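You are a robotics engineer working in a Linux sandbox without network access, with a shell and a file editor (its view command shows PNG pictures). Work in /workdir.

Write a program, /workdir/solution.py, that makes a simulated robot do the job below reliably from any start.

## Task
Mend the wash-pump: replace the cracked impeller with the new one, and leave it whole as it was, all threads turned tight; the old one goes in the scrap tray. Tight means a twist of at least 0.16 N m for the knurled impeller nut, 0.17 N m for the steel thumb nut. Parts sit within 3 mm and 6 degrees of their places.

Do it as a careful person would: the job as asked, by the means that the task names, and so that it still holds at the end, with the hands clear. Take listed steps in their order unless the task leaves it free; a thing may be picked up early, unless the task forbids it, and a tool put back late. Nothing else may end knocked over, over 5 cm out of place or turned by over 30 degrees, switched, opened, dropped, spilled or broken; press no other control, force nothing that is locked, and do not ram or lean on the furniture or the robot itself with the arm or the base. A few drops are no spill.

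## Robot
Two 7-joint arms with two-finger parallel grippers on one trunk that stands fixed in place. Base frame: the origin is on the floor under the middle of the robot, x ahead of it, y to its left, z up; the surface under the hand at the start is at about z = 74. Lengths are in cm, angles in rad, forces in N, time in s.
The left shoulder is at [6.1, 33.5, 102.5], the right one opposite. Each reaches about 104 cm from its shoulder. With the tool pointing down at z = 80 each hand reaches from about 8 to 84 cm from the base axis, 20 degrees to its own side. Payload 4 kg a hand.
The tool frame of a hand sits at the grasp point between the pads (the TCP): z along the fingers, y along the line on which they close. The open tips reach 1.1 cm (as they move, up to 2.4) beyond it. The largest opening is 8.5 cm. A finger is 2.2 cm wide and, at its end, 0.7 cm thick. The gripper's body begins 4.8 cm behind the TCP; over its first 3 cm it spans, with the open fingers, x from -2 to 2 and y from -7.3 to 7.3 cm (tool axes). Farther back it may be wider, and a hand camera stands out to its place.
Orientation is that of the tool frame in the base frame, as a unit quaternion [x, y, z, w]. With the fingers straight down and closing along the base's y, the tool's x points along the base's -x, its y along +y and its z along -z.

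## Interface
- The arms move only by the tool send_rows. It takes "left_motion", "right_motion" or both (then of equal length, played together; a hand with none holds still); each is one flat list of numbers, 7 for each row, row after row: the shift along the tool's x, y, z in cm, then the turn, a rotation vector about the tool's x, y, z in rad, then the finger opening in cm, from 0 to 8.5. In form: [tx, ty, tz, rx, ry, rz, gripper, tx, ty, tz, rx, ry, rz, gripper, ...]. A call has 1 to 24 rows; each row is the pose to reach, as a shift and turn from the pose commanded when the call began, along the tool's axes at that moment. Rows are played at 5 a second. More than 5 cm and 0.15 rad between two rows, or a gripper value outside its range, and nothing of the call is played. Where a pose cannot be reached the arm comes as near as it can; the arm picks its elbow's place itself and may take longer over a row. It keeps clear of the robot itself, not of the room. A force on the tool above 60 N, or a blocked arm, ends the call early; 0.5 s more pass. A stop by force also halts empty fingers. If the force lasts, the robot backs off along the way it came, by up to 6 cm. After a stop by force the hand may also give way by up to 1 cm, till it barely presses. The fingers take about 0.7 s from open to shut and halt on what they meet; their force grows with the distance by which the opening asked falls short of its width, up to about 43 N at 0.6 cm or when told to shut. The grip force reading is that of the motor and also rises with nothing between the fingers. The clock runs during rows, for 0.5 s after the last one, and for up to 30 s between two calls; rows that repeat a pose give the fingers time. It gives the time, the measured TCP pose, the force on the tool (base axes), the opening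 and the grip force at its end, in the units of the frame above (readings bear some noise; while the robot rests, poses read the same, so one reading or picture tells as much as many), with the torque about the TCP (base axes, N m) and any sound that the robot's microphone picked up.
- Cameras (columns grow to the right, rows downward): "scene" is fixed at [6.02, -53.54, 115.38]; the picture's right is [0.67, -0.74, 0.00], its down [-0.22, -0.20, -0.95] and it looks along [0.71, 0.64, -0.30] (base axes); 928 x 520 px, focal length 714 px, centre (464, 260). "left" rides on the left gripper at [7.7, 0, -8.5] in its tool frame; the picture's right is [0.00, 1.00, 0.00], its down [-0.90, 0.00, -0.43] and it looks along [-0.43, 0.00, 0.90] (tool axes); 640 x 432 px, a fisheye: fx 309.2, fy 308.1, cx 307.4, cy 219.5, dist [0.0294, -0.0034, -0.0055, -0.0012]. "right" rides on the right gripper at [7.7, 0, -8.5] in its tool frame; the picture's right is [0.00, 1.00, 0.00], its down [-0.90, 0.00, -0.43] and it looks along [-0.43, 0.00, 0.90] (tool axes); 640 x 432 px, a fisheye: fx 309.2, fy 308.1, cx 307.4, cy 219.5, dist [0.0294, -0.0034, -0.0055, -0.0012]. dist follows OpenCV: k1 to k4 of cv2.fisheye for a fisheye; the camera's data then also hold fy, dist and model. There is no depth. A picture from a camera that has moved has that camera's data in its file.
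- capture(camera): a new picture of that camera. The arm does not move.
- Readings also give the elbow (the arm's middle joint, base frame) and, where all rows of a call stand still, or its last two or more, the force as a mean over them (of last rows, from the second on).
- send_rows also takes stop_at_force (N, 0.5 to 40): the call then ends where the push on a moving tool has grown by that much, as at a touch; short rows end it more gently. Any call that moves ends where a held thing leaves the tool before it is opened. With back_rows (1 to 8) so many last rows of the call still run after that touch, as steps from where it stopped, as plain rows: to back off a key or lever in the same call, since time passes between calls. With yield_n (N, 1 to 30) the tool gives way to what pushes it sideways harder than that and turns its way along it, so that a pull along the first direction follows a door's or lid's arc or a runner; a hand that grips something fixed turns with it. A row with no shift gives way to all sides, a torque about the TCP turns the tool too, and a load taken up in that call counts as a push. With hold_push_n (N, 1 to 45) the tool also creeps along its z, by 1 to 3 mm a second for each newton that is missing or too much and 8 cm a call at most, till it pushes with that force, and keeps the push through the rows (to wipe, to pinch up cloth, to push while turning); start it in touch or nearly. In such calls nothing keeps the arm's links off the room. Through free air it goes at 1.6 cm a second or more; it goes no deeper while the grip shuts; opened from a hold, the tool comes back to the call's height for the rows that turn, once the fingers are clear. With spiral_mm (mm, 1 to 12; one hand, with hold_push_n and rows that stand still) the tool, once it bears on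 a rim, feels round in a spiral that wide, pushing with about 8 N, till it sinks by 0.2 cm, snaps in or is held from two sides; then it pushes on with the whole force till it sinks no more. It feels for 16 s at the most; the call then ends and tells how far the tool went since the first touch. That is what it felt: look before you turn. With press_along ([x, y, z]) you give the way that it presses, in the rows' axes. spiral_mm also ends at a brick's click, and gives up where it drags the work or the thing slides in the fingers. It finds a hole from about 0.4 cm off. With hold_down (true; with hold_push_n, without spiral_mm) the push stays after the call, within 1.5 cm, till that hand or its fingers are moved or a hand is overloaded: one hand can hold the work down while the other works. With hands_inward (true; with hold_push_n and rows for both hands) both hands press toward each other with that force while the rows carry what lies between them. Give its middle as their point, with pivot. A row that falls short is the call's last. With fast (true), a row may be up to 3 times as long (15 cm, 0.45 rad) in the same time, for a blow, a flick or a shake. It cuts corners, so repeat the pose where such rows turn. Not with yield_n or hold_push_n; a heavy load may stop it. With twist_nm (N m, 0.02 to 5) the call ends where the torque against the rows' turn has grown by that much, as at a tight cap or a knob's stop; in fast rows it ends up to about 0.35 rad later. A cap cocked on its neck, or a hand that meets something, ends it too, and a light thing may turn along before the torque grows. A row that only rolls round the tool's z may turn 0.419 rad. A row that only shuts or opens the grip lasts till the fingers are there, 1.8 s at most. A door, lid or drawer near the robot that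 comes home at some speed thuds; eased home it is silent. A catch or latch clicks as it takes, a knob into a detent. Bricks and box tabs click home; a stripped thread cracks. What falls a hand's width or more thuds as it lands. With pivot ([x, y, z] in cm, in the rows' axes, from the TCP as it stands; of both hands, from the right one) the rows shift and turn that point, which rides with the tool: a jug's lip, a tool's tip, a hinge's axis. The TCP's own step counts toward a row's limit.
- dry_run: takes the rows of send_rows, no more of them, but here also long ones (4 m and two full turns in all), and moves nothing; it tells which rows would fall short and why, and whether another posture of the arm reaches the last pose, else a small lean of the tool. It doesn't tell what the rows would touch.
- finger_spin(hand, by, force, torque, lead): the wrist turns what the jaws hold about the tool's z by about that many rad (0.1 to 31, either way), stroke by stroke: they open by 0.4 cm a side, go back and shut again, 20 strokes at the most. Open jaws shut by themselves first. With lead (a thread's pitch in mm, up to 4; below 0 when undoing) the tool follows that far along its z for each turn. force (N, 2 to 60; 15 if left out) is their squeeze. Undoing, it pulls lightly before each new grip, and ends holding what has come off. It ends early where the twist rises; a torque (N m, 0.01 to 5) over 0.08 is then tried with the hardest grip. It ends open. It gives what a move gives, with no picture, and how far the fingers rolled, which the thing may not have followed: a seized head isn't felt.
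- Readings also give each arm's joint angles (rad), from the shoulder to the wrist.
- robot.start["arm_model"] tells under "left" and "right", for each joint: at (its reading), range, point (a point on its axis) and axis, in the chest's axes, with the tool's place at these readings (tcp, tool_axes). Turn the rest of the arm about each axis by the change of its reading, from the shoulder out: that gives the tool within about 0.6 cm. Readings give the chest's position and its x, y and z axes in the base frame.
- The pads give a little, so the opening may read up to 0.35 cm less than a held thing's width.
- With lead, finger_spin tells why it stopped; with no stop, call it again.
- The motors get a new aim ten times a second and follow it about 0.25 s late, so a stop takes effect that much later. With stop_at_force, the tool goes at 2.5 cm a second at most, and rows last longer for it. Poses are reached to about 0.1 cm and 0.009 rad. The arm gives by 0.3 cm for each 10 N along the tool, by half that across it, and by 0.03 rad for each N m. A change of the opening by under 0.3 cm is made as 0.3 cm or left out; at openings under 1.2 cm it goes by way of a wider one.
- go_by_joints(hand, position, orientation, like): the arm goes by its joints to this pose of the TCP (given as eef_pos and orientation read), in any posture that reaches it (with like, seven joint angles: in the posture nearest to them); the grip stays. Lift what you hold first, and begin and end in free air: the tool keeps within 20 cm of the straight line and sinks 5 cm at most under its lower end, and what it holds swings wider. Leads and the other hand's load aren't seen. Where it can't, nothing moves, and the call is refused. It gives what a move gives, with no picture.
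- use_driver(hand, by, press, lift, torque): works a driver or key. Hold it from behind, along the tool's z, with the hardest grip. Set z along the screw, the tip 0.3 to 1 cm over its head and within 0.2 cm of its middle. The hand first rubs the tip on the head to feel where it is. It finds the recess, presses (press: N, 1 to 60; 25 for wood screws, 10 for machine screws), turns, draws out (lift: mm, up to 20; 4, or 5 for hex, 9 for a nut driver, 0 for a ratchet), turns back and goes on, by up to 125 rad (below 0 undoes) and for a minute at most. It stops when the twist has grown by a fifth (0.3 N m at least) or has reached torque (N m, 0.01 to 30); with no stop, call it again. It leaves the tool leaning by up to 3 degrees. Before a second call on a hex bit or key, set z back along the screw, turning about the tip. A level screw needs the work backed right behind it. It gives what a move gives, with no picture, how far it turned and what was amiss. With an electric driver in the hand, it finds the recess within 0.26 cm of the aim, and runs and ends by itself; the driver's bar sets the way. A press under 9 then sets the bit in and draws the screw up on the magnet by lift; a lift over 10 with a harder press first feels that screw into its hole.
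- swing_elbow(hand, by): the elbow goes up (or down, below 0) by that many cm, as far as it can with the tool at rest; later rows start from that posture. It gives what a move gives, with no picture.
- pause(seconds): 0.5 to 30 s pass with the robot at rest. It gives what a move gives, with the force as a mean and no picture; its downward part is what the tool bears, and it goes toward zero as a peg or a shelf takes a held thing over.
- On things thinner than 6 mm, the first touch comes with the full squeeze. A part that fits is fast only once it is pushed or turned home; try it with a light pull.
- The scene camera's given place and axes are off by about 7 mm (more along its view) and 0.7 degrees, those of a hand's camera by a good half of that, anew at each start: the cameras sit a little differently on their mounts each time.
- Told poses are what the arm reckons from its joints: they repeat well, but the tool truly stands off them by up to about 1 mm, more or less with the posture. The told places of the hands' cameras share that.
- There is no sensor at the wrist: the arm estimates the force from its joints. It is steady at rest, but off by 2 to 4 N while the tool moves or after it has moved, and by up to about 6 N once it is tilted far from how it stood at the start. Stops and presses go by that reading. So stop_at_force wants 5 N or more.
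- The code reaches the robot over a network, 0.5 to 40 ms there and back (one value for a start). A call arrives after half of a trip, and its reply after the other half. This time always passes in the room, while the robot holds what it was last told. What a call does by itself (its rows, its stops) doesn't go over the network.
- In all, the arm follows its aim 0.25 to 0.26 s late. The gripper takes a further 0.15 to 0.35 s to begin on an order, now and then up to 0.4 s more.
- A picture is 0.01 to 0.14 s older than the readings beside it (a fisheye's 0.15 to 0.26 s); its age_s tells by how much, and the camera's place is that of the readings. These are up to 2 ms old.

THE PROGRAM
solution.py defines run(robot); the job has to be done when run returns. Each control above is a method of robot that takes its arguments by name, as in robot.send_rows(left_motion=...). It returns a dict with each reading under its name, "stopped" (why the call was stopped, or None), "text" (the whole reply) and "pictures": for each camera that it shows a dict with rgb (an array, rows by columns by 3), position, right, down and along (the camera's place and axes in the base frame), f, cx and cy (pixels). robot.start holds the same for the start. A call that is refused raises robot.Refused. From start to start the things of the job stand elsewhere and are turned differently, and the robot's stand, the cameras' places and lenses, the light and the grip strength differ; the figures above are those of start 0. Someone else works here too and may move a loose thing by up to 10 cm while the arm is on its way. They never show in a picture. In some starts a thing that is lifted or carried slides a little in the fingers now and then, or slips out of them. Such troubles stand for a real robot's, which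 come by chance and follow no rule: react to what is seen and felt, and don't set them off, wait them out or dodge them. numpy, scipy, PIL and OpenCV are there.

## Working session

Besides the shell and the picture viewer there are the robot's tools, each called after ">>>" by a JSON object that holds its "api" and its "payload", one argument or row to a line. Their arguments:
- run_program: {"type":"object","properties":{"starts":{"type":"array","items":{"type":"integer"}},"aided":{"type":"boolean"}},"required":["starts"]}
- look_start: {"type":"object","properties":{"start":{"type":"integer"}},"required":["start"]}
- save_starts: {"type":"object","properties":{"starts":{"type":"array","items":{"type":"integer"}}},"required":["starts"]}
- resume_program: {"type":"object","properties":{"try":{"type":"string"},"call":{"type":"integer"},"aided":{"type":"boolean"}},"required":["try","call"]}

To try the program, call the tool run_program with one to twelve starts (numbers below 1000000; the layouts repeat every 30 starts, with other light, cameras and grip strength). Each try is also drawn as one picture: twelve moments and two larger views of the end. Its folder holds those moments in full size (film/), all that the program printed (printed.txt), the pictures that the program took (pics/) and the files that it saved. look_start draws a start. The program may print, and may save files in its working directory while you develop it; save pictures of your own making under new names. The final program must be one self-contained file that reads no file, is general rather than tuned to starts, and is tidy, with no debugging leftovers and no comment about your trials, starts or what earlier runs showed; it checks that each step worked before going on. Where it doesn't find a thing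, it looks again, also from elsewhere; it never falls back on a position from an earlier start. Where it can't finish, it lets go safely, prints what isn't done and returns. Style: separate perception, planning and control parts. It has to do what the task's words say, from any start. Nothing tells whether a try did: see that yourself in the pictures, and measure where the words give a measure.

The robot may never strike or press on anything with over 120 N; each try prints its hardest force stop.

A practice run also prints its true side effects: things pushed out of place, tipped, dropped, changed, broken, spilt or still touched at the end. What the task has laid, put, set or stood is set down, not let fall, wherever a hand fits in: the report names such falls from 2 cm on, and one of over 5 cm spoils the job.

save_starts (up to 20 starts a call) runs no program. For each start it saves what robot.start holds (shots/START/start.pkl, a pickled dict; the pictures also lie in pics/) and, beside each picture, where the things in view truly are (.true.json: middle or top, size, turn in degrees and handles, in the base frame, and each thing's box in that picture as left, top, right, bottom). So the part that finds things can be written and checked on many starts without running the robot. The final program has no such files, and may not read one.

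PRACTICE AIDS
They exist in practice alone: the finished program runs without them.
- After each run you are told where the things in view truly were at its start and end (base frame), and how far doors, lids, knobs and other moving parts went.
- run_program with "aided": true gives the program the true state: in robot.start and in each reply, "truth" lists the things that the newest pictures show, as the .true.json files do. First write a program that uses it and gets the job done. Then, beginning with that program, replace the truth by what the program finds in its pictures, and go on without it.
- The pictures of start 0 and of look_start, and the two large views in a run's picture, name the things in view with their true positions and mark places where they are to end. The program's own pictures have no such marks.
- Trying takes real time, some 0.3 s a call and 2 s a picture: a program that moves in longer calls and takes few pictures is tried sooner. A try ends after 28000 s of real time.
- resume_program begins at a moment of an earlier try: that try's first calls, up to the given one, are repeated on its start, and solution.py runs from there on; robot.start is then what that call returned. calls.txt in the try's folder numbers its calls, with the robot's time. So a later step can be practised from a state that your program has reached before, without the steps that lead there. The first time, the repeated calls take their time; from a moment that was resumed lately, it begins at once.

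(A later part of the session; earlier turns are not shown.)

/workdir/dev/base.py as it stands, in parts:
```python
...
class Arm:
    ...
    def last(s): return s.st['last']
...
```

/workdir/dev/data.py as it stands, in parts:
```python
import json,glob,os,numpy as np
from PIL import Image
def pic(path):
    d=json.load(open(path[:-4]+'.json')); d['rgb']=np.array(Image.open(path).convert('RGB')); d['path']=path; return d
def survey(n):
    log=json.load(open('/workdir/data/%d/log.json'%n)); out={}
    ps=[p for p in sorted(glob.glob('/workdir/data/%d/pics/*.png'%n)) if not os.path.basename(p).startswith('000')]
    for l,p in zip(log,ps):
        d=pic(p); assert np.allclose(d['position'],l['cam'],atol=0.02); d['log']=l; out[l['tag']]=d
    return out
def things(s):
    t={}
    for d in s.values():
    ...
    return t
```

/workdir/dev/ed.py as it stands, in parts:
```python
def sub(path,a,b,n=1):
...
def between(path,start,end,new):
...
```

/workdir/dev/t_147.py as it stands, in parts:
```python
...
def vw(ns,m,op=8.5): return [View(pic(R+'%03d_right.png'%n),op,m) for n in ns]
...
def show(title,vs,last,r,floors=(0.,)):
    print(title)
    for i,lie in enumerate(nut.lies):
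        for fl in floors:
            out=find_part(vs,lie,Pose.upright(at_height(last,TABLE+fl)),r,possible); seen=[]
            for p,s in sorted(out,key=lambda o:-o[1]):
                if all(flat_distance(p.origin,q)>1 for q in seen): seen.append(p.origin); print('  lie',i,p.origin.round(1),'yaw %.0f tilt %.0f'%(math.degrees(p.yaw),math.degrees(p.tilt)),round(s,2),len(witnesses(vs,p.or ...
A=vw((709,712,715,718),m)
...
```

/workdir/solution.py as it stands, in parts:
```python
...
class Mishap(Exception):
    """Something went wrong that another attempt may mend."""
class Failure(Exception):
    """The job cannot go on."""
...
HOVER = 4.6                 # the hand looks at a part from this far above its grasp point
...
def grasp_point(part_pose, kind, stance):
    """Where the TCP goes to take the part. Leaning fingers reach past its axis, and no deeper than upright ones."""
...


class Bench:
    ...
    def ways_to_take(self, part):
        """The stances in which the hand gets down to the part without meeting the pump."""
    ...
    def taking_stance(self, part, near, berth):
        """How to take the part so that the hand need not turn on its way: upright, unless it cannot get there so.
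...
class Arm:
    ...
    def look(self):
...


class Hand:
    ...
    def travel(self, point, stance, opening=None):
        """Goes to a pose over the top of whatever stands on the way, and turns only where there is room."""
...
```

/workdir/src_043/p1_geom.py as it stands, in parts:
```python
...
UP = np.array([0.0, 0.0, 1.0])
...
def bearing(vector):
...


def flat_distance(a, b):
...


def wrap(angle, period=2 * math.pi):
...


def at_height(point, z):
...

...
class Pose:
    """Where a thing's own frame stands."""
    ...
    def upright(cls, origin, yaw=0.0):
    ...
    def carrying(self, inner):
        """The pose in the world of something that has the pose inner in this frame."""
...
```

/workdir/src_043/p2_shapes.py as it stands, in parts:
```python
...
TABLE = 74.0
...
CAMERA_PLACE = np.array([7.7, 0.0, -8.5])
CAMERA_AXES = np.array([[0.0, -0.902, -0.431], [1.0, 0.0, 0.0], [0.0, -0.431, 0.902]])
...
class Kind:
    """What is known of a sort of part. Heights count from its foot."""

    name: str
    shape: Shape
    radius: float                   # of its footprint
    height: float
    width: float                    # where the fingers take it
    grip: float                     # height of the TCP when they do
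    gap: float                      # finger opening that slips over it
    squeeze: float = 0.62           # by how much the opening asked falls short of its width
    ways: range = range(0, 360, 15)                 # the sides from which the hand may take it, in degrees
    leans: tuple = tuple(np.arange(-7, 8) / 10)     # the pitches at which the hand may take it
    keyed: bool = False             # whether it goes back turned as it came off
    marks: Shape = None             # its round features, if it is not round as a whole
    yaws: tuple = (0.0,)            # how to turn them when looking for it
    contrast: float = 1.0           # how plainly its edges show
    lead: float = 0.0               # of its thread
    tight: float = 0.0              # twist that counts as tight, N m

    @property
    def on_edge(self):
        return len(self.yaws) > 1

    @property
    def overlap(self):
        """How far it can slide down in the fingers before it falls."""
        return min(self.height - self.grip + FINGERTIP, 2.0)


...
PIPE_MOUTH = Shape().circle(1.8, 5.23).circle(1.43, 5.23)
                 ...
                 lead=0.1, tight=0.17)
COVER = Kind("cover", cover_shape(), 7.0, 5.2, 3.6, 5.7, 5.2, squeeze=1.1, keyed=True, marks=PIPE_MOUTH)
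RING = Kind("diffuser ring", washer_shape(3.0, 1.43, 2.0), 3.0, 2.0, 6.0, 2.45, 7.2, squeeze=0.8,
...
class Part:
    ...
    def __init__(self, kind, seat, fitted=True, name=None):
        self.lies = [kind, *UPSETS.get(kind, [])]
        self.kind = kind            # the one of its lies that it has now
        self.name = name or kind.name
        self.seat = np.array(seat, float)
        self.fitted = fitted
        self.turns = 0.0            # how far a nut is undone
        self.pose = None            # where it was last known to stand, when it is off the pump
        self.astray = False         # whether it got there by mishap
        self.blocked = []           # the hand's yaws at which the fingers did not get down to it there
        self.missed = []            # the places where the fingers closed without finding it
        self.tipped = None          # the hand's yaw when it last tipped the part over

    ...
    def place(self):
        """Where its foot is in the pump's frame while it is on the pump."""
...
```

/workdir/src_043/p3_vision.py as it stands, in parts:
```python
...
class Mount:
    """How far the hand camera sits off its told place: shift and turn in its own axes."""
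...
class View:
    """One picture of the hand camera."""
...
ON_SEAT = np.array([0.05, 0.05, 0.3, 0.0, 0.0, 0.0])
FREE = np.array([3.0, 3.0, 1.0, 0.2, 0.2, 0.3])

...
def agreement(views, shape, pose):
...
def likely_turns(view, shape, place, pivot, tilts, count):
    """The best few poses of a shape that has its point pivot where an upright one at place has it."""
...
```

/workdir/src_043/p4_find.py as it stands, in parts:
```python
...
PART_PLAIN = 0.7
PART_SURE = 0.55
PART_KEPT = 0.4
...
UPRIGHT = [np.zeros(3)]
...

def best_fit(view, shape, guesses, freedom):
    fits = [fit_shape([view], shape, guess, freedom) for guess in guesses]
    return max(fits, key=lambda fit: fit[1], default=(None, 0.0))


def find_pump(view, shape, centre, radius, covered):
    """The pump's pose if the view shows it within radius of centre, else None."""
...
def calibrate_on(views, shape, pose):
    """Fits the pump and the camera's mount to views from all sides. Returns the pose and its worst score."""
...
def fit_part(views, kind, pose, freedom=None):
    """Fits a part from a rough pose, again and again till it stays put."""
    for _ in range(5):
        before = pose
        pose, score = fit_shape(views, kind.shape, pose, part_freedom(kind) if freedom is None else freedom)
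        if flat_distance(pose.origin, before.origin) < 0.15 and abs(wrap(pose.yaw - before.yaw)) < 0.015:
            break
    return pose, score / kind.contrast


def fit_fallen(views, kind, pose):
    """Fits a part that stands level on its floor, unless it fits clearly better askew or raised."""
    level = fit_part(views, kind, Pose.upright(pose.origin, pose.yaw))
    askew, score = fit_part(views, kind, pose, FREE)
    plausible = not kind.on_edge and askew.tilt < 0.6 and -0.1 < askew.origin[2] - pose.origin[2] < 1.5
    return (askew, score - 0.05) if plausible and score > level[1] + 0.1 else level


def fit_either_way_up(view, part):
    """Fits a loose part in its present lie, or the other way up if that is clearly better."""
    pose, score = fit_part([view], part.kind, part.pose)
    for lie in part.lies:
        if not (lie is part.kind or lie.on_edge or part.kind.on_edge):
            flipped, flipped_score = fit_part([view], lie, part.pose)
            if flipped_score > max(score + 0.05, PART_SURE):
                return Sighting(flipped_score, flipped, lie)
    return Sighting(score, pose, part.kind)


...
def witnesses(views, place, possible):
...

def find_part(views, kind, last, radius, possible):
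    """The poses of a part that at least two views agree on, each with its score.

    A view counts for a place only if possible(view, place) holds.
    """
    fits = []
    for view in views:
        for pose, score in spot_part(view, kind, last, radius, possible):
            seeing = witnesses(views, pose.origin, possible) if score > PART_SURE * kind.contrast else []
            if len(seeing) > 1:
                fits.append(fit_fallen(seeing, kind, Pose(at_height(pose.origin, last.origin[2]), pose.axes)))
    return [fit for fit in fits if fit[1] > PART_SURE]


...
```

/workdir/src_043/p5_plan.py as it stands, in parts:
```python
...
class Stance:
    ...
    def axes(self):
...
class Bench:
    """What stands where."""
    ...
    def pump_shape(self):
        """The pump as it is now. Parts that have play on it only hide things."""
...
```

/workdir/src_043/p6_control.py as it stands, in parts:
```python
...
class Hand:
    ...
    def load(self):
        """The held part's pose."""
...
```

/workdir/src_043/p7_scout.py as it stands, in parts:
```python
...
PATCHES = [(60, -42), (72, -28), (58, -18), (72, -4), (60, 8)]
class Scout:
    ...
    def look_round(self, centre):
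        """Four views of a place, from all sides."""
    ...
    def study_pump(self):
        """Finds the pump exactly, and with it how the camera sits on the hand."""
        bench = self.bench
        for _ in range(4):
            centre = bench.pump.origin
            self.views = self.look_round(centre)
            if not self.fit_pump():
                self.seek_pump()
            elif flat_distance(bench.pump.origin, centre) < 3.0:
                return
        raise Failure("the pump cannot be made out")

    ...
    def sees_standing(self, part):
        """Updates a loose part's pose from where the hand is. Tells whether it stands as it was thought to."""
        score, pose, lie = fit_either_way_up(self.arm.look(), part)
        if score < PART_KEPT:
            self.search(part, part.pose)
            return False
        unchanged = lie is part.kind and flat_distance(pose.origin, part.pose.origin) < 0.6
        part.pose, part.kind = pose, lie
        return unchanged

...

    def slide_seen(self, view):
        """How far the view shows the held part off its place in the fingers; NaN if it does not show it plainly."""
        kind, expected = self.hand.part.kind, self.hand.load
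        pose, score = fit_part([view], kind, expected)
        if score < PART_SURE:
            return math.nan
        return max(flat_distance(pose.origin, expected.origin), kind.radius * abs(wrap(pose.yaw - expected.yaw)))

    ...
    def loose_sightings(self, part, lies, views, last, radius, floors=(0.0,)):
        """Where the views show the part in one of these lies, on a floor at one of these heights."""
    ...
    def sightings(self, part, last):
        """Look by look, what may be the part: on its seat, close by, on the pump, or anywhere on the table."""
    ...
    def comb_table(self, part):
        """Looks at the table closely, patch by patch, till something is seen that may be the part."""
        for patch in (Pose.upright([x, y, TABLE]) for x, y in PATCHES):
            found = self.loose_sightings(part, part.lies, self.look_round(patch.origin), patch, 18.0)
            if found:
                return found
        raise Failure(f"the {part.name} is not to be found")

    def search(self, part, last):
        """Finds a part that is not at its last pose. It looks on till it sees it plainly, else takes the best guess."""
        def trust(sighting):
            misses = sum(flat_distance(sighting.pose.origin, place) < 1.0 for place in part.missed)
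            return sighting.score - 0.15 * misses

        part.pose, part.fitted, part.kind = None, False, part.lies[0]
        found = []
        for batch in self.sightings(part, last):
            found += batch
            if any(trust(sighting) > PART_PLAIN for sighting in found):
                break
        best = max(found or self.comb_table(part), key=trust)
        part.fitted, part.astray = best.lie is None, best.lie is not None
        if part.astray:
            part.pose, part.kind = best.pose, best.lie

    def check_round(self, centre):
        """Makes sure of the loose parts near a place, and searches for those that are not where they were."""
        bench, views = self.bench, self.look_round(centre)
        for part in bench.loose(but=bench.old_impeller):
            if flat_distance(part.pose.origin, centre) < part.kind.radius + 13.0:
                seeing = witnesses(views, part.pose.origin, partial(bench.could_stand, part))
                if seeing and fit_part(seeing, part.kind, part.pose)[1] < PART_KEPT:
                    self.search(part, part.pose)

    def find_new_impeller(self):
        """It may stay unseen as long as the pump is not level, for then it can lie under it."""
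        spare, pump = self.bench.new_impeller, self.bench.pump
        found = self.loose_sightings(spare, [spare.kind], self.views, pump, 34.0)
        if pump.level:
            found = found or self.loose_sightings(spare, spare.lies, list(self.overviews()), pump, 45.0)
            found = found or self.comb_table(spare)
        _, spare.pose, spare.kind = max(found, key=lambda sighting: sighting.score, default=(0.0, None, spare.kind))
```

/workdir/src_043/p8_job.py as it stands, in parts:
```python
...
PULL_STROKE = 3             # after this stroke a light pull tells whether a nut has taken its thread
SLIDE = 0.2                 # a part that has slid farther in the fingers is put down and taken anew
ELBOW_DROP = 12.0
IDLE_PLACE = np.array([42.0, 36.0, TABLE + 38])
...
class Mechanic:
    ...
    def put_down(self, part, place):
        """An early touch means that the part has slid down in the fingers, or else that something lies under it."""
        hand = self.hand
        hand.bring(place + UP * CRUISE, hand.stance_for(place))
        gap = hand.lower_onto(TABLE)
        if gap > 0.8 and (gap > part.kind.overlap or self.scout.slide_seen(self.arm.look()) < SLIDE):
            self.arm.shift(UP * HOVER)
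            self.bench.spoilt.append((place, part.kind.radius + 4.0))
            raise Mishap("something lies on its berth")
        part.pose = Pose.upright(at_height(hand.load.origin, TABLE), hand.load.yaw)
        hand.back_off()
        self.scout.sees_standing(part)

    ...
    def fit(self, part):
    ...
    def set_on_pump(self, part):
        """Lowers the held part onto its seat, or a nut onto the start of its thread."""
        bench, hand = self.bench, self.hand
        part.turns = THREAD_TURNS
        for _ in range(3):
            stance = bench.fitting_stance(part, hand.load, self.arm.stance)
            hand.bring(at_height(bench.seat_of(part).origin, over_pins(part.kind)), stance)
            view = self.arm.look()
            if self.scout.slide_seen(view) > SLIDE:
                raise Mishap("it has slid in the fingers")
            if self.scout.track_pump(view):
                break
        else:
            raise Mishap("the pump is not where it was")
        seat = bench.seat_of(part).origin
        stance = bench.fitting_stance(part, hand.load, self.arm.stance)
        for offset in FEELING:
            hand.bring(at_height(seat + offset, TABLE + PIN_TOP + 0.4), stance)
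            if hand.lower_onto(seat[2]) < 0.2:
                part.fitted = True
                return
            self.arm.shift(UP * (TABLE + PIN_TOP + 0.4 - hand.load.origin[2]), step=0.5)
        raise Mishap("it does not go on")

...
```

View /workdir/my/a.png

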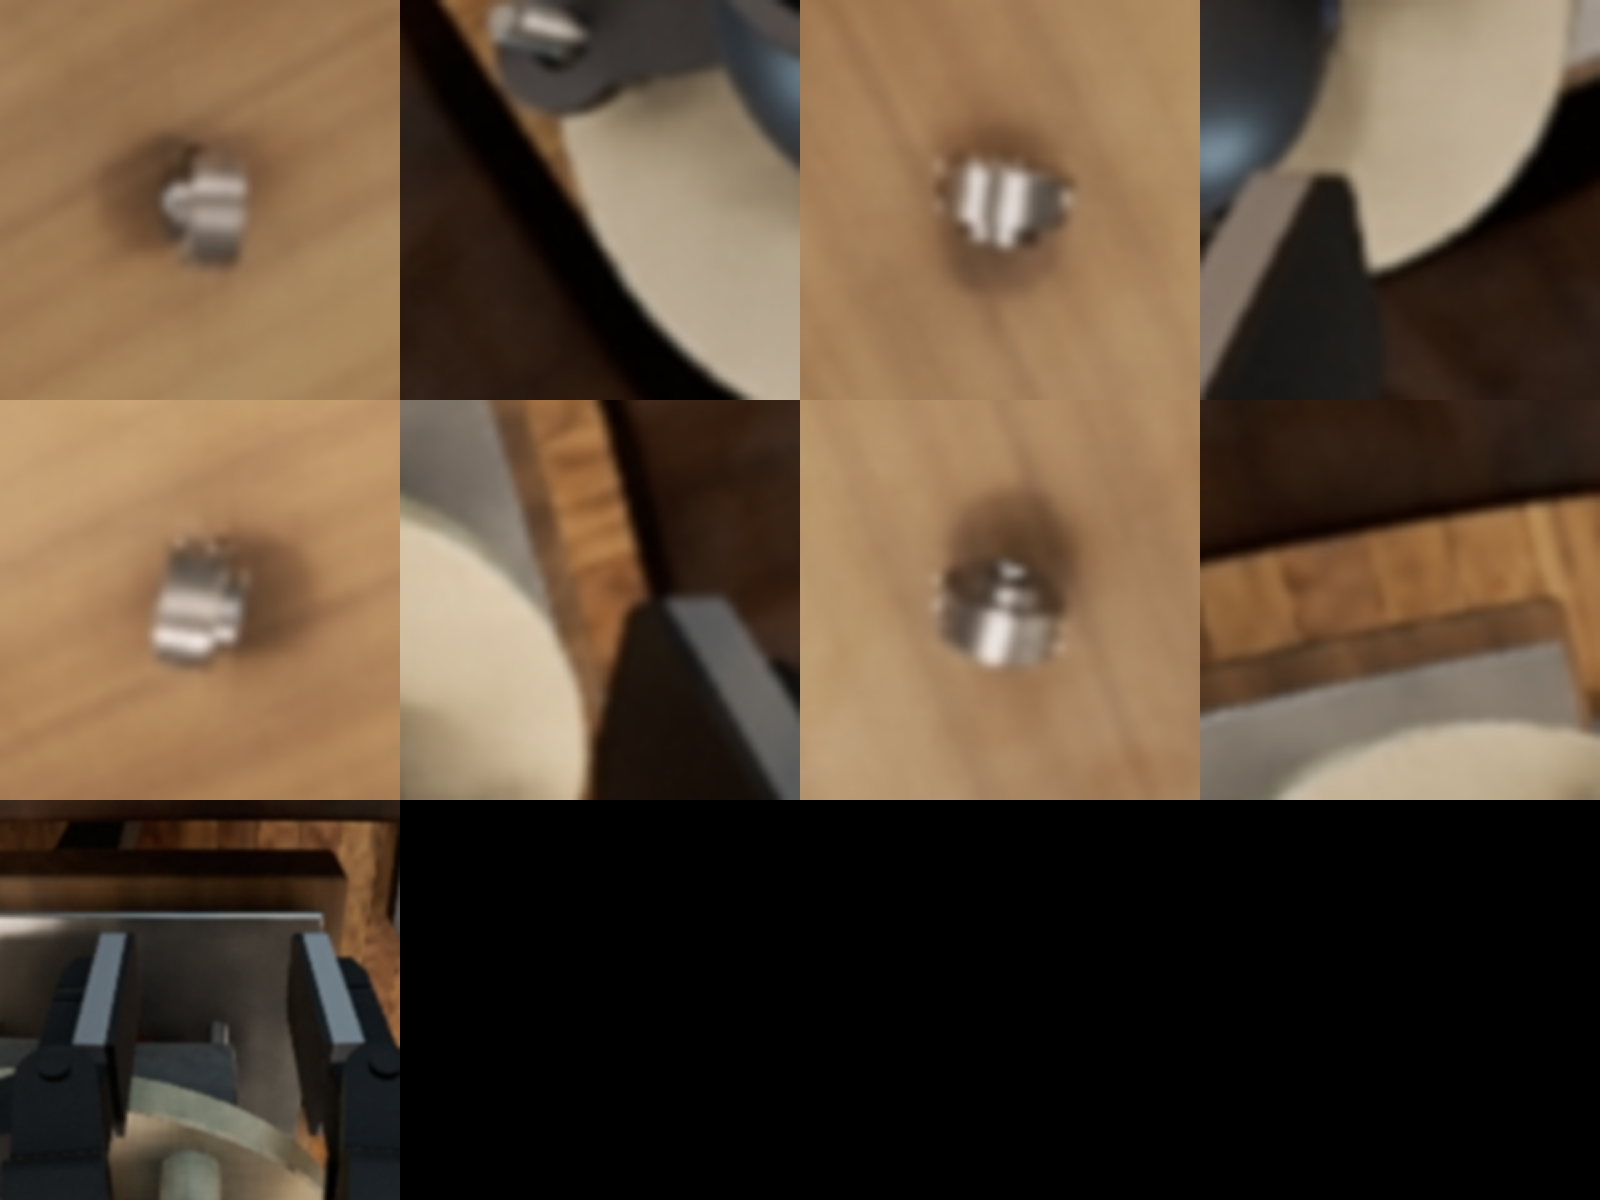

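```bash
cd /workdir; nproc; cat > dev/t_held.py <<'E'
exec(open('/workdir/dev/lib.py').read())
from multiprocessing import Pool
def tcpof(d): A=np.array([d['right'],d['down'],d['along']]).T@CAMERA_AXES.T; return np.array(d['position'])-A@CAMERA_PLACE
def one(run):
    cv2.setNumThreads(1)
    ps=sorted(glob.glob(run+'/pics/*_right.png'),key=lambda p:int(os.path.basename(p).split('_')[0]))
    T=[tcpof(json.load(open(p[:-4]+'.json'))) for p in ps]
    if 'mended' not in open(run+'/printed.txt').read(): return run,None
    m=Mount(); b=Bench(); V=[View(pic(p),8.5,m) for p in ps[-4:]]; sh=b.pump_shape()
    pose=next((q for q in (find_pump(v,sh,at_height(T[-1],74),12,True) for v in V) if q is not None),None)
    if pose is None: return run,None
    for _ in range(2): pose,s=calibrate_on(V,sh,pose)
    out=[]
    for i in range(20,len(ps)-1):
        if abs(T[i][2]-84.2)<0.3 and abs(T[i+1][2]-93.9)<0.3:
            v=View(pic(ps[i]),5.2,m); g0,s0=max((fit_part([v],COVER,g) for g in likely_turns(v,COVER.shape,at_height(T[i],74),UP,UPRIGHT,3)),key=lambda f:f[1])
            h=View(pic(ps[i+1]),3.4,m); place=at_height(T[i+1],T[i+1][2]-5.7)
            g,s=max((fit_part([h],COVER,g) for g in likely_turns(h,COVER.shape,place,UP,UPRIGHT,3)),key=lambda f:f[1])
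            f,sf=fit_part([h],COVER,g,FREE)
            ty=lambda v: bearing(-(v.told.axes@CAMERA_AXES.T)[:,0])
            out.append('free %.2f held %.2f FREE %.2f dz %.2f tilt %.1f turn %.1f'%(s0,s,sf,f.origin[2]-place[2],math.degrees(f.tilt),math.degrees(wrap(g.yaw-ty(h)-g0.yaw+ty(v)))))
    return run,out
if __name__=='__main__':
    with Pool(4) as P:
        for r,o in P.imap(one,sorted(glob.glob('/workdir/runs/04[18]_*'))): print(r[-12:],o)
E
time python3 dev/t_held.py
```

```text
2
041_start132 ['free 0.82 held 0.51 FREE 0.78 dz 0.21 tilt 0.5 turn -0.1']
041_start133 ['free 0.83 held 0.53 FREE 0.76 dz 0.21 tilt 0.4 turn -0.6']
041_start134 ['free 0.79 held 0.67 FREE 0.75 dz 0.07 tilt 0.6 turn -0.4']
041_start135 ['free 0.81 held 0.69 FREE 0.76 dz 0.07 tilt 0.2 turn -120.1']
041_start136 ['free 0.78 held 0.48 FREE 0.72 dz 0.20 tilt 0.3 turn -0.4']
041_start137 None
041_start138 ['free 0.81 held 0.51 FREE 0.80 dz 0.21 tilt 0.3 turn -0.5']
041_start139 []
041_start140 ['free 0.81 held 0.54 FREE 0.69 dz 0.13 tilt 0.6 turn 0.0']
041_start141 ['free 0.75 held 0.66 FREE 0.75 dz 0.11 tilt 0.3 turn 0.4']
041_start142 ['free 0.82 held 0.45 FREE 0.78 dz 0.26 tilt 0.1 turn -0.0']
041_start143 ['free 0.80 held 0.49 FREE 0.75 dz 0.26 tilt 0.2 turn -0.2']
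048_start144 ['free 0.75 held 0.52 FREE 0.70 dz 0.19 tilt 0.1 turn 0.3']
048_start145 ['free 0.76 held 0.55 FREE 0.71 dz 0.15 tilt 0.6 turn -0.5']
048_start146 ['free 0.77 held 0.52 FREE 0.71 dz 0.17 tilt 0.3 turn 0.0']
048_start147 None
048_start148 ['free 0.76 held 0.54 FREE 0.70 dz 0.16 tilt 0.3 turn -119.7']
048_start149 ['free 0.84 held 0.47 FREE 0.76 dz 0.18 tilt 1.1 turn 123.8', 'free 0.80 held 0.48 FREE 0.75 dz 0.24 tilt 0.1 turn -0.1']
048_start150 ['free 0.82 held 0.57 FREE 0.79 dz 0.21 tilt 0.4 turn -1.1']
048_start151 ['free 0.78 held 0.57 FREE 0.73 dz 0.19 tilt 0.4 turn 0.1']
048_start152 ['free 0.72 held 0.59 FREE 0.70 dz 0.14 tilt 0.4 turn 0.9']
048_start153 ['free 0.76 held 0.55 FREE 0.71 dz 0.13 tilt 0.5 turn -0.9']
048_start154 None
048_start155 ['free 0.74 held 0.49 FREE 0.75 dz 0.19 tilt 0.3 turn 0.5']
real	0m40.828s
user	1m19.519s
sys	0m0.574s
```

```bash
cd /workdir; python3 - <<'E'
s=open('/workdir/dev/t_held.py').read()
a=s.index("            g,s=max((fit_part([h]"); b=s.index("    return run,out")
s=s[:a]+'''            ty=lambda v: bearing(-(v.told.axes@CAMERA_AXES.T)[:,0])
            e=Pose.upright(place,g0.yaw+ty(h)-ty(v))
            f,sf=fit_part([h],COVER,e,np.array([3,3,0.3,0,0,0.3]))
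            out.append('held %.2f dz %.2f off %.2f turn %.2f'%(sf,f.origin[2]-place[2],flat_distance(f.origin,place),7*wrap(f.yaw-e.yaw)))
'''+s[b:]
s=s.replace("04[18]_*","0[34][18]_*")
open('/workdir/dev/t_held.py','w').write(s)
E
time python3 dev/t_held.py
```

```text
s/031_start1 None
/031_start10 None
/031_start11 None
/031_start12 None
/031_start14 None
/031_start15 None
/031_start16 None
s/031_start2 None
/031_start24 None
/031_start26 None
s/031_start4 None
s/031_start5 None
038_start120 ['held 0.70 dz 0.25 off 0.07 turn -0.08']
038_start121 ['held 0.75 dz 0.14 off 0.02 turn -0.04']
038_start122 ['held 0.71 dz 0.22 off 0.02 turn 0.01']
038_start123 ['held 0.69 dz 0.33 off 0.02 turn -0.00']
038_start124 ['held 0.74 dz 0.14 off 0.03 turn 0.01']
038_start125 ['held 0.69 dz 0.27 off 0.11 turn 0.06']
038_start126 ['held 0.66 dz 0.18 off 0.05 turn -0.09']
038_start127 ['held 0.68 dz 0.23 off 0.06 turn 0.03']
038_start128 None
038_start129 ['held 0.76 dz 0.15 off 0.11 turn 0.14']
038_start130 ['held 0.68 dz 0.22 off 0.09 turn 0.08']
038_start131 ['held 0.73 dz 0.23 off 0.14 turn -0.01']
041_start132 ['held 0.76 dz 0.23 off 0.02 turn 0.01']
041_start133 ['held 0.74 dz 0.22 off 0.09 turn -0.07']
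041_start134 ['held 0.72 dz 0.09 off 0.07 turn -0.06']
041_start135 ['held 0.75 dz 0.08 off 0.05 turn -0.00']
041_start136 ['held 0.71 dz 0.22 off 0.07 turn -0.01']
041_start137 None
041_start138 ['held 0.78 dz 0.22 off 0.00 turn -0.05']
041_start139 []
041_start140 ['held 0.67 dz 0.16 off 0.10 turn -0.00']
041_start141 ['held 0.74 dz 0.12 off 0.08 turn 0.04']
041_start142 ['held 0.78 dz 0.27 off 0.02 turn -0.09']
041_start143 ['held 0.74 dz 0.26 off 0.15 turn -0.02']
048_start144 ['held 0.70 dz 0.20 off 0.08 turn 0.02']
048_start145 ['held 0.69 dz 0.17 off 0.12 turn -0.06']
048_start146 ['held 0.70 dz 0.18 off 0.03 turn -0.00']
048_start147 None
048_start148 ['held 0.69 dz 0.18 off 0.07 turn 0.06']
048_start149 ['held 0.67 dz 0.24 off 0.01 turn 0.43', 'held 0.74 dz 0.24 off 0.05 turn -0.01']
048_start150 ['held 0.77 dz 0.21 off 0.05 turn -0.08']
048_start151 ['held 0.72 dz 0.19 off 0.01 turn 0.02']
048_start152 ['held 0.68 dz 0.13 off 0.11 turn 0.10']
048_start153 ['held 0.69 dz 0.15 off 0.03 turn -0.10']
048_start154 None
048_start155 ['held 0.74 dz 0.21 off 0.08 turn 0.04']
real	1m1.825s
user	2m0.298s
sys	0m0.660s
```

```bash
cd /workdir; cat src/p1_geom.py | sed -n 40,87p; cat dev/ed.py; ls dev | tr '\n' ' '; grep -l "tip_over" runs/*/trace.txt | tr '\n' ' '
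```

```text
    lengths = np.cumsum(np.linalg.norm(np.diff(corners, axis=0, prepend=corners[:1]), axis=1))
    marks = np.linspace(0, lengths[-1], count)
    return np.stack([np.interp(marks, lengths, column) for column in np.transpose(corners)], 1)


class Pose:
    """Where a thing's own frame stands."""

    def __init__(self, origin, axes):
        self.origin = np.array(origin, float)
        self.axes = np.array(axes, float)

    @classmethod
    def upright(cls, origin, yaw=0.0):
        return cls(origin, rotation(UP * yaw))

    @property
    def yaw(self):
        return bearing(self.axes[:, 0])

    @property
    def tilt(self):
        return math.acos(min(1.0, self.axes[2, 2]))

    @property
    def level(self):
        return self.tilt < 0.02

    def to_world(self, points):
        return np.asarray(points) @ self.axes.T + self.origin

    def to_own(self, points):
        return (np.asarray(points) - self.origin) @ self.axes

    def carrying(self, inner):
        """The pose in the world of something that has the pose inner in this frame."""
        return Pose(self.to_world(inner.origin), self.axes @ inner.axes)

    def within(self, outer):
        return Pose(outer.to_own(self.origin), outer.axes.T @ self.axes)

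    def nudged(self, step):
        return Pose(self.origin + step[:3], rotation(step[3:]) @ self.axes)


def finger_reach(opening):
    """How far the fingertips stand beyond the TCP."""
    return math.sqrt(5.72 ** 2 - (opening / 2 - 0.57) ** 2) - 3.33
def sub(path,a,b,n=1):
    path='/workdir/src/'+path if '/' not in path else path
    s=open(path).read(); assert s.count(a)==n,(path,a,s.count(a)); open(path,'w').write(s.replace(a,b))
def between(path,start,end,new):
    path='/workdir/src/'+path if '/' not in path else path
    s=open(path).read(); i=s.index(start); j=len(s) if end is None else s.index(end,i); open(path,'w').write(s[:i]+new+s[j:])
G.json base.py build.sh conf.json data.py e1.py e2.py e3.py e4.py e5.py e6.py e7.py ed.py lib.py maxf.py p_ringw.py q_8.py q_comb.py q_drop.py q_flip.py q_flip2.py q_hand.py q_lift.py q_pull.py q_slide.py q_slip.py q_twist.py q_watch.py s1.py slips.py st.py t_137.py t_137b.py t_147.py t_154.py t_154b.py t_8.py t_berth.py t_cal.py t_cal2.py t_cam.py t_cover.py t_cramp.py t_drops.py t_find.py t_geo.py t_hand.py t_held.py t_inv.py t_inv2.py t_kn.py t_kn2.py t_kn3.py t_lay.py t_map.py t_maps.py t_maps_cache.py t_ortho.py t_parts.py t_parts2.py t_plan.py t_rep.py t_ring.py t_ring2.py t_ring3.py t_search.py t_seat.py t_side.py t_side2.py t_spare.py t_spare2.py t_st.py t_torque.py t_way.py t_yaw.py trace.py runs/024_start3/trace.txt runs/025_start3/trace.txt runs/026_start3/trace.txt runs/027_start52/trace.txt runs/034_start1/trace.txt runs/034_start11/trace.txt runs/034_start15/trace.txt runs/034_start2/trace.txt runs/034_start24/trace.txt runs/034_start4/trace.txt runs/034_start5/trace.txt runs/036_start2/trace.txt 
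```

```bash
cd /workdir; cat dev/q_drop.py; cat dev/q_slide.py; grep -h " search " runs/034_*/trace.txt runs/036_*/trace.txt | cut -c1-190 | head -50
```

```text
def _probe(m, part):
    nut = m.bench.thumb_nuts[0]
    hand, arm = m.hand, m.arm
    if not _S.get('begun'):
        _S['begun'] = True
        m.bench.new_impeller.pose = Pose.upright([66.81, -28.68, 74])
        m.scout.search(nut, Pose.upright([61.2, -31.6, 74]))
    while _CONF['drops']:
        m.take_upright(nut)
        h, pitch = _CONF['drops'].pop(0)
        place = m.bench.berth_for(nut)
        st = hand.stance_for(place)
        hand.bring(place + UP * h, st)
        if pitch: arm.move(arm.position, Stance.pitched(st.yaw, pitch))
        last = hand.load
        hand.let_go()
        log('DROPPED', h, pitch)
        m.scout.search(nut, last)
    m.take_upright(nut)
    m.put_down(nut, m.bench.berth_for(nut))
Mechanic.take_off = lambda m, part: _probe(m, part)
_rec = Mechanic.recover
Mechanic.recover = lambda m, part: _rec(m, m.bench.thumb_nuts[0])
import random
_close = Hand.close_on; _lo = Mechanic.lift_off
def _slide_lift(m, part):
    rng = _S.setdefault('rng', random.Random(int(1000 * abs(m.bench.tray.origin[0]))))
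    key = (part.name, part.fitted); done = _S.setdefault('slid', set())
    if key not in done and part.name not in ('thumb nut 2', 'thumb nut 3'):
        done.add(key); h, a = m.hand, m.arm
        s = part.kind.overlap * (0.74 if part.kind in (COVER, RING) else rng.uniform(0.4, 0.7))
        asked = a.asked_opening; before = a.position
        a.grip(part.kind.width + 0.6); a.settle(before + UP * s, a.stance); a.grip(asked)
        log('SLID', part.name, 'by %.2f' % (a.position[2] - before[2]), 'op', a.opening)
        h.check_hold()
    return _lo(m, part)
Mechanic.lift_off = _slide_lift
 261  501.1 search diffuser ring P[69.63 -10.41 82.53] -147.5/0.2 -> None P[69.62 -10.29 74.00] -147.5/0.0 lie 0 true [69.7, -10.4, 75.0] -58/0
 389  726.3 search thrust collar P[63.66 -19.12 85.71] -172.9/0.2 -> None P[63.71 -19.13 81.60] -173.1/0.0 lie 0 true [63.7, -19.2, 82.0] -99/0
 471  850.4 search new impeller P[61.53 -26.31 80.19] -172.7/0.0 -> None P[57.92 -24.67 74.00] -172.7/0.0 lie 1 true [57.9, -24.7, 74.9] -142/177
 535  949.2 search new impeller P[59.60 -28.40 74.00] 0.0/0.0 -> None P[63.43 -25.28 74.20] -69.0/13.2 lie 1 true [63.3, -25.4, 75.1] -16/162
 567 1002.8 search new impeller P[59.60 -28.40 74.00] 0.0/0.0 -> None P[58.96 -28.61 74.00] 0.0/0.0 lie 0 true [59.0, -28.7, 74.9] 140/0
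 789 1345.1 ! search diffuser ring P[64.55 -12.98 86.46] -162.9/0.0 Failure('the diffuser ring is not to be found')
 446  834.9 search new impeller P[61.49 -9.44 82.32] -172.5/0.1 -> None P[60.37 -19.41 74.18] 124.9/17.7 lie 1 true [60.8, -19.3, 75.2] -103/158
 489  894.9 search new impeller P[61.60 -24.40 74.00] 0.0/0.0 -> None P[63.26 -22.07 74.00] 0.0/0.0 lie 1 
 552  979.5 ! search new impeller P[61.60 -24.40 74.00] 0.0/0.0 Failure('the new impeller is not to be found')
 460  864.6 search new impeller P[62.58 -32.09 84.01] -160.2/0.0 -> None P[62.55 -32.01 81.60] -160.5/0.0 lie 0 true [62.5, -31.9, 82.5] -97/0
 509  930.2 search thrust collar P[58.47 -35.95 74.00] -160.5/0.0 -> None P[61.58 -41.68 74.00] -160.5/0.0 lie 0 true [61.5, -41.6, 74.4] -64/0
 586 1037.9 search knurled impeller nut P[67.13 -26.86 86.51] 120.0/0.1 -> None P[64.77 -24.88 81.60] -7.3/0.0 lie 1 true [64.6, -24.8, 82.7] -98/90
 138  241.2 search thumb nut 1 P[58.68 -20.90 79.66] 117.8/0.5 -> None P[58.65 -20.90 74.00] 117.8/0.0 lie 0 true [58.6, -20.9, 74.7] -158/0
 368  649.1 search diffuser ring P[61.87 -1.76 86.50] -161.1/0.3 -> None P[58.83 6.71 74.75] 169.5/14.1 lie 1 true [58.9, 6.5, 75.7] 101/166
 405  701.3 search diffuser ring P[59.16 6.56 75.11] 169.5/13.8 -> None P[59.23 6.21 74.00] 169.5/0.0 lie 1 true [59.2, 6.2, 75.0] 98/180
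 541  940.5 search knurled impeller nut P[56.95 -3.17 85.26] 102.6/0.4 -> None None lie 0 true [26.9, 10.8, 1.1] -45/90
 608 1054.1 search knurled impeller nut P[62.94 -8.15 85.25] -176.6/0.0 -> None None lie 0 true [26.9, 10.8, 1.1] -45/90
 674 1167.4 search knurled impeller nut P[63.02 -8.19 85.27] -176.4/0.0 -> None None lie 0 true [26.9, 10.8, 1.1] -45/90
 738 1279.2 search knurled impeller nut P[63.06 -8.16 84.87] -176.5/0.5 -> None None lie 0 true [26.9, 10.8, 1.1] -45/90
 803 1391.9 search knurled impeller nut P[63.01 -8.17 84.87] -176.5/0.0 -> None None lie 0 true [26.9, 10.8, 1.1] -45/90
 869 1503.7 search knurled impeller nut P[62.99 -8.17 84.88] -176.4/0.0 -> None None lie 0 true [26.9, 10.8, 1.1] -45/90
 322  608.1 search diffuser ring P[62.49 -20.24 86.50] 138.4/0.1 -> None P[57.74 -30.63 74.00] 138.4/0.0 lie 1 true [57.7, -30.7, 75.0] 96/180
 458  854.7 search cracked impeller P[67.29 -11.00 86.55] 121.6/0.8 -> None P[67.97 -10.62 81.89] 161.6/7.1 lie 0 
 556  985.1 search thrust collar P[53.59 -10.07 74.03] -169.7/0.0 -> None P[52.20 -3.36 74.00] -169.7/0.0 lie 0 
 740 1263.9 search diffuser ring P[58.00 -28.40 74.00] 0.0/0.0 -> None P[59.01 -28.45 74.00] 152.2/0.0 lie 2 true [59.0, -28.5, 77.0] 62/90
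 774 1317.4 search diffuser ring P[58.00 -28.40 74.00] 0.0/0.0 -> None P[59.26 -28.85 74.00] 0.0/0.0 lie 1 
 803 1367.3 search diffuser ring P[58.00 -28.40 74.00] 0.0/0.0 -> None P[58.94 -28.45 74.00] 151.7/0.0 lie 2 true [58.9, -28.5, 77.0] 61/90
 830 1416.2 search diffuser ring P[58.00 -28.40 74.00] 0.0/0.0 -> None P[58.82 -28.94 74.00] 0.0/0.0 lie 1 
 862 1465.9 search diffuser ring P[58.00 -28.40 74.00] 0.0/0.0 -> None P[59.04 -28.58 74.00] 152.1/0.0 lie 2 true [59.0, -28.7, 77.0] 62/90
 890 1502.3 search diffuser ring P[58.89 -28.55 77.28] 121.7/0.4 -> None P[56.09 -24.92 74.00] 121.7/0.0 lie 0 true [56.1, -25.0, 75.0] 7/0
 208  428.8 search thumb nut 2 P[70.92 -15.52 85.22] 133.7/0.3 -> None P[70.88 -15.46 74.00] 133.7/0.0 lie 0 true [70.9, -15.5, 74.7] -140/0
 541  991.4 search thrust collar P[67.64 -28.48 84.70] -116.7/0.0 -> None P[67.60 -28.57 81.60] -116.1/0.0 lie 0 true [67.6, -28.6, 82.0] -39/0
 679 1195.9 ! search new impeller P[67.93 -27.27 87.74] -108.9/0.2 Failure('the new impeller is not to be found')
 391  756.2 search thrust collar P[63.28 -22.57 85.16] 169.2/0.0 -> None P[63.24 -22.58 81.60] 169.1/0.0 lie 0 true [63.3, -22.7, 82.0] -85/0
 528  950.4 search knurled impeller nut P[68.64 -21.56 86.50] 43.6/0.3 -> None P[80.33 -11.13 74.00] 43.6/0.0 lie 0 true [80.3, -11.3, 74.6] -128/0
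 725 1254.3 search diffuser ring P[69.36 -30.03 82.84] 163.5/0.3 -> None P[71.43 -37.69 74.00] 163.5/0.0 lie 1 true [71.4, -37.8, 75.0] 148/180
 772 1325.0 search diffuser ring P[64.00 -34.40 74.00] 0.0/0.0 -> None P[64.83 -33.89 74.00] 32.8/0.0 lie 2 true [64.8, -34.0, 77.0] -57/90
 802 1373.8 search diffuser ring P[64.00 -34.40 74.00] 0.0/0.0 -> None P[64.53 -33.39 74.00] 0.0/0.0 lie 0 true [64.5, -33.5, 75.0] -22/0
 386  765.2 search knurled impeller nut P[61.08 -3.08 86.52] 97.1/0.7 -> None P[60.42 0.82 81.60] -137.1/0.0 lie 0 true [60.3, 0.8, 82.3] -152/180
 454  871.7 search thrust collar P[57.51 -9.46 82.98] -137.3/0.2 -> None P[57.51 -9.55 81.60] -136.9/0.0 lie 0 true [57.5, -9.6, 82.0] -55/0
 568 1039.8 search new impeller P[58.17 -10.28 83.49] -136.9/0.3 -> None P[58.19 -10.19 81.60] -137.1/0.0 lie 0 true [58.2, -10.2, 82.5] -100/0
 639 1133.5 search thrust collar P[60.62 -5.60 86.50] 28.2/0.0 -> None P[58.70 -8.28 81.60] -137.0/0.0 lie 0 true [58.7, -8.3, 82.0] 173/180
 795 1363.6 search knurled impeller nut P[60.37 1.25 82.57] -137.2/0.3 -> None P[60.54 0.94 81.60] -136.8/0.0 lie 0 true [60.4, 0.9, 82.3] -146/180
 881 1491.0 search knurled impeller nut P[61.43 -4.51 85.63] -136.5/0.8 -> None None lie 0 true [61.4, -4.7, 85.1] -7/180
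 239  503.8 search cover P[58.94 11.04 81.94] 161.8/0.1 -> None P[59.31 9.97 74.00] 159.2/0.0 lie 0 true [59.5, 9.9, 76.6] -111/0
 380  747.7 search knurled impeller nut P[60.12 -14.50 81.21] -159.2/0.3 -> None P[60.21 -14.46 74.00] -159.2/0.0 lie 0 true [60.1, -14.5, 74.6] -72/0
 447  838.9 search thrust collar P[61.21 -8.72 86.40] 162.1/0.1 -> None P[61.62 -9.01 81.60] 162.1/0.0 lie 0 true [61.5, -9.0, 82.0] -78/0
 546  984.4 search new impeller P[63.51 -13.01 82.29] 161.6/0.3 -> None P[63.87 -17.38 74.00] 161.6/0.0 lie 1 true [63.8, -17.4, 74.9] -78/180
 584 1037.3 search new impeller P[57.60 -29.60 74.00] 0.0/0.0 -> None P[59.56 -32.39 74.40] -28.8/23.9 lie 1 true [59.1, -32.4, 75.2] -59/148
 611 1080.3 search new impeller P[57.60 -29.60 74.00] 0.0/0.0 -> None P[58.69 -31.80 74.00] 0.0/0.0 lie 1 
```

```bash
cd /workdir; python3 - <<'E'
exec(open('/workdir/dev/ed.py').read())
# cover: other yaws
sub('p4_find.py','''def fit_fallen(views, kind, pose):''','''def fit_turned(view, kind, pose, freedom=None):
    """Fits a part that may have turned a little, for its round features alone would fit at a wrong yaw too."""
    turns = np.radians(range(-32, 33, 8)) if kind.marks else [0.0]
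    fits = (fit_part([view], kind, pose.carrying(Pose.upright(np.zeros(3), turn)), freedom) for turn in turns)
    return max(fits, key=lambda fit: fit[1])


def fit_fallen(views, kind, pose):''')
sub('p4_find.py','''    pose, score = fit_part([view], part.kind, part.pose)
    for lie''','''    pose, score = fit_turned(view, part.kind, part.pose)
    for lie''')
sub('p4_find.py','''def find_part(views, kind, last, radius, possible):''','''def stripe_score(views, kind, pose):
    """What a part on its edge owes of its score to long straight lines, which fit as well beside it."""
    beside = [pose.carrying(Pose.upright([0.0, side * kind.width, 0.0])) for side in (-1, 1)]
    return kind.on_edge * np.mean([agreement(views, kind.shape, place) for place in beside]) / kind.contrast


def find_part(views, kind, last, radius, possible):''')
sub('p4_find.py','''                fits.append(fit_fallen(seeing, kind, Pose(at_height(pose.origin, last.origin[2]), pose.axes)))
    return [fit for fit in fits if fit[1] > PART_SURE]
''','''                pose, score = fit_fallen(seeing, kind, Pose(at_height(pose.origin, last.origin[2]), pose.axes))
                if score > PART_SURE:
                    fits.append((pose, score - max(stripe_score(seeing, kind, pose) - 0.15, 0.0)))
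    return fits
''')
E
cat > dev/t_147c.py <<'E'
src=open('/workdir/dev/t_147.py').read()
src=src.replace("round(s,2),len(witnesses(vs,p.origin,possible)))","round(s,2),len(witnesses(vs,p.origin,possible)),'stripe %.2f'%stripe_score(witnesses(vs,p.origin,possible),lie,p))")
src=src[:src.index("ims=[]")]+"show('first',vw((663,667,670,673),m),np.array([55.9,-8,74]),18.)"
exec(src)
E
python3 dev/t_147c.py
```

```text
[ 57.71300361 -24.37378332  74.        ] 179.6114803743802 0.7108771399070308 [-0.284  0.427 -0.176 -0.002  0.003  0.004]
after tipping
  lie 2 [ 74.  -23.8  74. ] yaw 58 tilt 0 0.61 4 stripe 0.10
  lie 2 [ 54.8 -32.7  74. ] yaw 89 tilt 0 0.27 1 stripe 0.64
round false
pump
over
  lie 0 [60.  -1.3 74. ] yaw 0 tilt 0 0.8 6 stripe 0.00
  lie 0 [62.8 -5.4 74. ] yaw 0 tilt 0 0.79 6 stripe 0.00
  lie 1 [60.  -1.3 74. ] yaw 0 tilt 0 0.68 6 stripe 0.00
  lie 1 [62.8 -5.4 74. ] yaw 0 tilt 0 0.66 6 stripe 0.00
  lie 1 [61.2 11.7 74. ] yaw 0 tilt 0 0.57 5 stripe 0.00
  lie 2 [ 74.  -23.8  74. ] yaw 58 tilt 0 0.65 5 stripe 0.12
  lie 2 [61.7 10.3 74. ] yaw 76 tilt 0 0.54 5 stripe 0.19
  lie 2 [ 50.3 -27.9  74. ] yaw -0 tilt 0 0.28 2 stripe 0.72
  lie 2 [ 50.3 -22.9  74. ] yaw 178 tilt 0 0.27 3 stripe 0.54
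  lie 2 [ 50.3 -21.4  74. ] yaw -1 tilt 0 0.19 3 stripe 0.65
first
  lie 0 [60.  -1.3 74. ] yaw 0 tilt 0 0.86 4 stripe 0.00
  lie 0 [62.8 -5.4 74. ] yaw 0 tilt 0 0.86 4 stripe 0.00
  lie 0 [55.1 -2.7 74. ] yaw 0 tilt 0 0.75 4 stripe 0.00
  lie 1 [55.1 -2.7 74. ] yaw 0 tilt 0 0.92 4 stripe 0.00
  lie 1 [62.9 -5.4 74. ] yaw 0 tilt 0 0.66 4 stripe 0.00
  lie 1 [60.1 -1.3 74. ] yaw 0 tilt 0 0.65 4 stripe 0.00
  lie 1 [62.   9.9 74. ] yaw 0 tilt 0 0.58 3 stripe 0.00
  lie 1 [61.   9.5 74. ] yaw 0 tilt 0 0.56 3 stripe 0.00
  lie 2 [60.3 10.6 74. ] yaw 68 tilt 0 0.59 3 stripe 0.21
  lie 2 [61.6  9.7 74. ] yaw 68 tilt 0 0.48 3 stripe 0.23
```

```bash
cd /workdir; python3 - <<'E'
exec(open('/workdir/dev/ed.py').read())
sub('p4_find.py','''                if score > PART_SURE:
                    fits.append((pose, score - max(stripe_score(seeing, kind, pose) - 0.15, 0.0)))
    return fits
''','''                if score > PART_SURE:
                    fits.append((pose, score - max(stripe_score(seeing, kind, pose) - 0.15, 0.0)))
    return [fit for fit in fits if fit[1] > PART_KEPT]
''')
sub('p3_vision.py','''FREE = np.array(''','''IN_FINGERS = np.array([3.0, 3.0, 0.3, 0.0, 0.0, 0.3])
FREE = np.array(''')
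sub('p2_shapes.py','''    keyed: bool = False ''','''    slide: float = 0.2              # if it has slid farther in the fingers, it is put down and taken anew
    keyed: bool = False ''')
sub('p2_shapes.py','squeeze=1.1, keyed=True, marks=PIPE_MOUTH)','squeeze=1.1, slide=0.3, keyed=True, marks=PIPE_MOUTH)')
sub('p2_shapes.py','# the places where the fingers closed without finding it','# the places where it was sought in vain')
sub('p8_job.py','''SLIDE = 0.2                 # a part that has slid farther in the fingers is put down and taken anew
''','')
sub('p8_job.py','self.arm.look()) < SLIDE):','self.arm.look()) < part.kind.slide):')
sub('p8_job.py','slide_seen(view) > SLIDE:','slide_seen(view) > part.kind.slide:')
sub('p7_scout.py','''        pose, score = fit_part([view], kind, expected)
''','''        pose, score = fit_turned(view, kind, expected, IN_FINGERS if kind.marks else None)
''')
sub('p7_scout.py','''        if score < PART_KEPT:
            self.search(part, part.pose)
            return False
''','''        if score < (PART_SURE if lie.marks else PART_KEPT):
            self.search_elsewhere(part)
            return False
''')
between('p7_scout.py','''        for _ in range(4):
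            stance = self.bench.taking_stance(part, self.arm''','''    def slide_seen''','''        for _ in range(5):
            if len(part.missed) < 3 and not self.bench.ways_to_take(part):
                self.search_elsewhere(part)
            else:
                stance = self.bench.taking_stance(part, self.arm.stance.yaw, berth)
                self.hand.travel(grasp_point(part.pose, part.kind, stance) + UP * HOVER, stance, part.kind.gap)
                if self.sees_standing(part):
                    return stance
            if part.fitted:
                break
        raise Mishap("it is not where it was")

''')
sub('p7_scout.py','''        for patch in (Pose.upright([x, y, TABLE]) for x, y in PATCHES):
            found = self.loose_sightings(part, part.lies, self.look_round(patch.origin), patch, 18.0)
            if found:
                return found
        raise Failure(f"the {part.name} is not to be found")
''','''        for patch in (Pose.upright([x, y, TABLE]) for x, y in PATCHES):
            found = self.loose_sightings(part, part.lies, self.look_round(patch.origin), patch, 18.0)
            if any(trust(part, sighting) > PART_KEPT for sighting in found):
                return found
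        return []
''')
between('p7_scout.py','''        def trust(sighting):''','''        part.fitted, part.astray = best''','''        part.pose, part.fitted, part.kind = None, False, part.lies[0]
        found = []
        for batch in self.sightings(part, last):
            found += batch
            if any(trust(part, sighting) > PART_PLAIN for sighting in found):
                break
        if not any(trust(part, sighting) > PART_KEPT for sighting in found):
            found += self.comb_table(part)
        if not found:
            raise Failure(f"the {part.name} is not to be found")
        best = max(found, key=partial(trust, part))
''')
sub('p7_scout.py','''    def check_round(self, centre):''','''    def search_elsewhere(self, part):
        part.missed.append(part.pose.origin)
        self.search(part, part.pose)

    def check_round(self, centre):''')
sub('p7_scout.py','''            found = found or self.comb_table(spare)
''','''            found = found or self.comb_table(spare)
            if not found:
                raise Failure(f"the {spare.name} is not to be found")
''')
sub('p4_find.py','''def best_fit(view''','''def trust(part, sighting):
    """A sighting counts for less at a place where the part was already sought in vain."""
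    return sighting.score - 0.15 * sum(flat_distance(sighting.pose.origin, place) < 1.0 for place in part.missed)


def best_fit(view''')
E
dev/build.sh; awk 'length>120' solution.py; sed -n '/def search(/,/def find_new/p' src/p7_scout.py; grep -n "SLIDE" src/*.py; cat dev/q_slip.py; cat dev/build.sh
```

```text
2132 solution.py
    def search(self, part, last):
        """Finds a part that is not at its last pose. It looks on till it sees it plainly, else takes the best guess."""
        part.pose, part.fitted, part.kind = None, False, part.lies[0]
        found = []
        for batch in self.sightings(part, last):
            found += batch
            if any(trust(part, sighting) > PART_PLAIN for sighting in found):
                break
        if not any(trust(part, sighting) > PART_KEPT for sighting in found):
            found += self.comb_table(part)
        if not found:
            raise Failure(f"the {part.name} is not to be found")
        best = max(found, key=partial(trust, part))
        part.fitted, part.astray = best.lie is None, best.lie is not None
        if part.astray:
            part.pose, part.kind = best.pose, best.lie

    def search_elsewhere(self, part):
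        part.missed.append(part.pose.origin)
        self.search(part, part.pose)

    def check_round(self, centre):
        """Makes sure of the loose parts near a place, and searches for those that are not where they were."""
        bench, views = self.bench, self.look_round(centre)
        for part in bench.loose(but=bench.old_impeller):
            if flat_distance(part.pose.origin, centre) < part.kind.radius + 13.0:
                seeing = witnesses(views, part.pose.origin, partial(bench.could_stand, part))
                if seeing and fit_part(seeing, part.kind, part.pose)[1] < PART_KEPT:
                    self.search(part, part.pose)

    def find_new_impeller(self):
import random
_follow = Arm.follow; _bring = Hand.bring
def _slip_bring(self, foot, stance):
    arm, point = self.arm, foot - stance.axes @ self.grip.origin
    rng = _S.setdefault('rng', random.Random(int(1000 * abs(self.bench.tray.origin[0])) + _CONF.get('seed', 0)))
    key = (self.part.name, _S.get('step'))
    chance = _CONF['chance'].get(self.part.kind.name, _CONF['chance'].get('else', 0))
    if flat_distance(arm.position, point) > 5.0 and key not in _S.setdefault('dropped', set()):
        _S['dropped'].add(key)
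        if rng.random() < chance:
            way = self.bench.carry_way(self.part.kind, self.grip, (arm.position, point), (arm.stance, stance))
            high = [k for k, p in enumerate(way) if p.carrying(self.grip).origin[2] > TABLE + 5]
            k = rng.choice(high) + 1
            arm.follow(way[:k]); load = self.load
            asked = arm.asked_opening
            arm.grip(self.part.kind.width + 1.0); arm.grip(asked)
            own = self.bench.pump.to_own(load.origin)
            log('DROPPED', self.part.name, 'r %.1f z %.1f' % (math.hypot(*own[:2]), own[2]), _true(self.part, arm.position))
            raise Mishap('probe drop')
    return _bring(self, foot, stance)
Hand.bring = _slip_bring
_p2 = Mechanic.persist
def _persist2(m, action, part):
    _S['step'] = m._index
    return _p2(m, action, part)
Mechanic.persist = _persist2
#!/bin/sh
# build.sh            final program
# build.sh '{json}'   traced program with that configuration
cd /workdir
if [ -z "$1" ]; then cat src/p*.py > solution.py; else cat src/p*.py dev/trace.py | sed "s|@CONF@|$1|" > solution.py; fi
python3 -m py_compile solution.py && (python3 -m pyflakes solution.py 2>/dev/null | head); wc -l solution.py
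```

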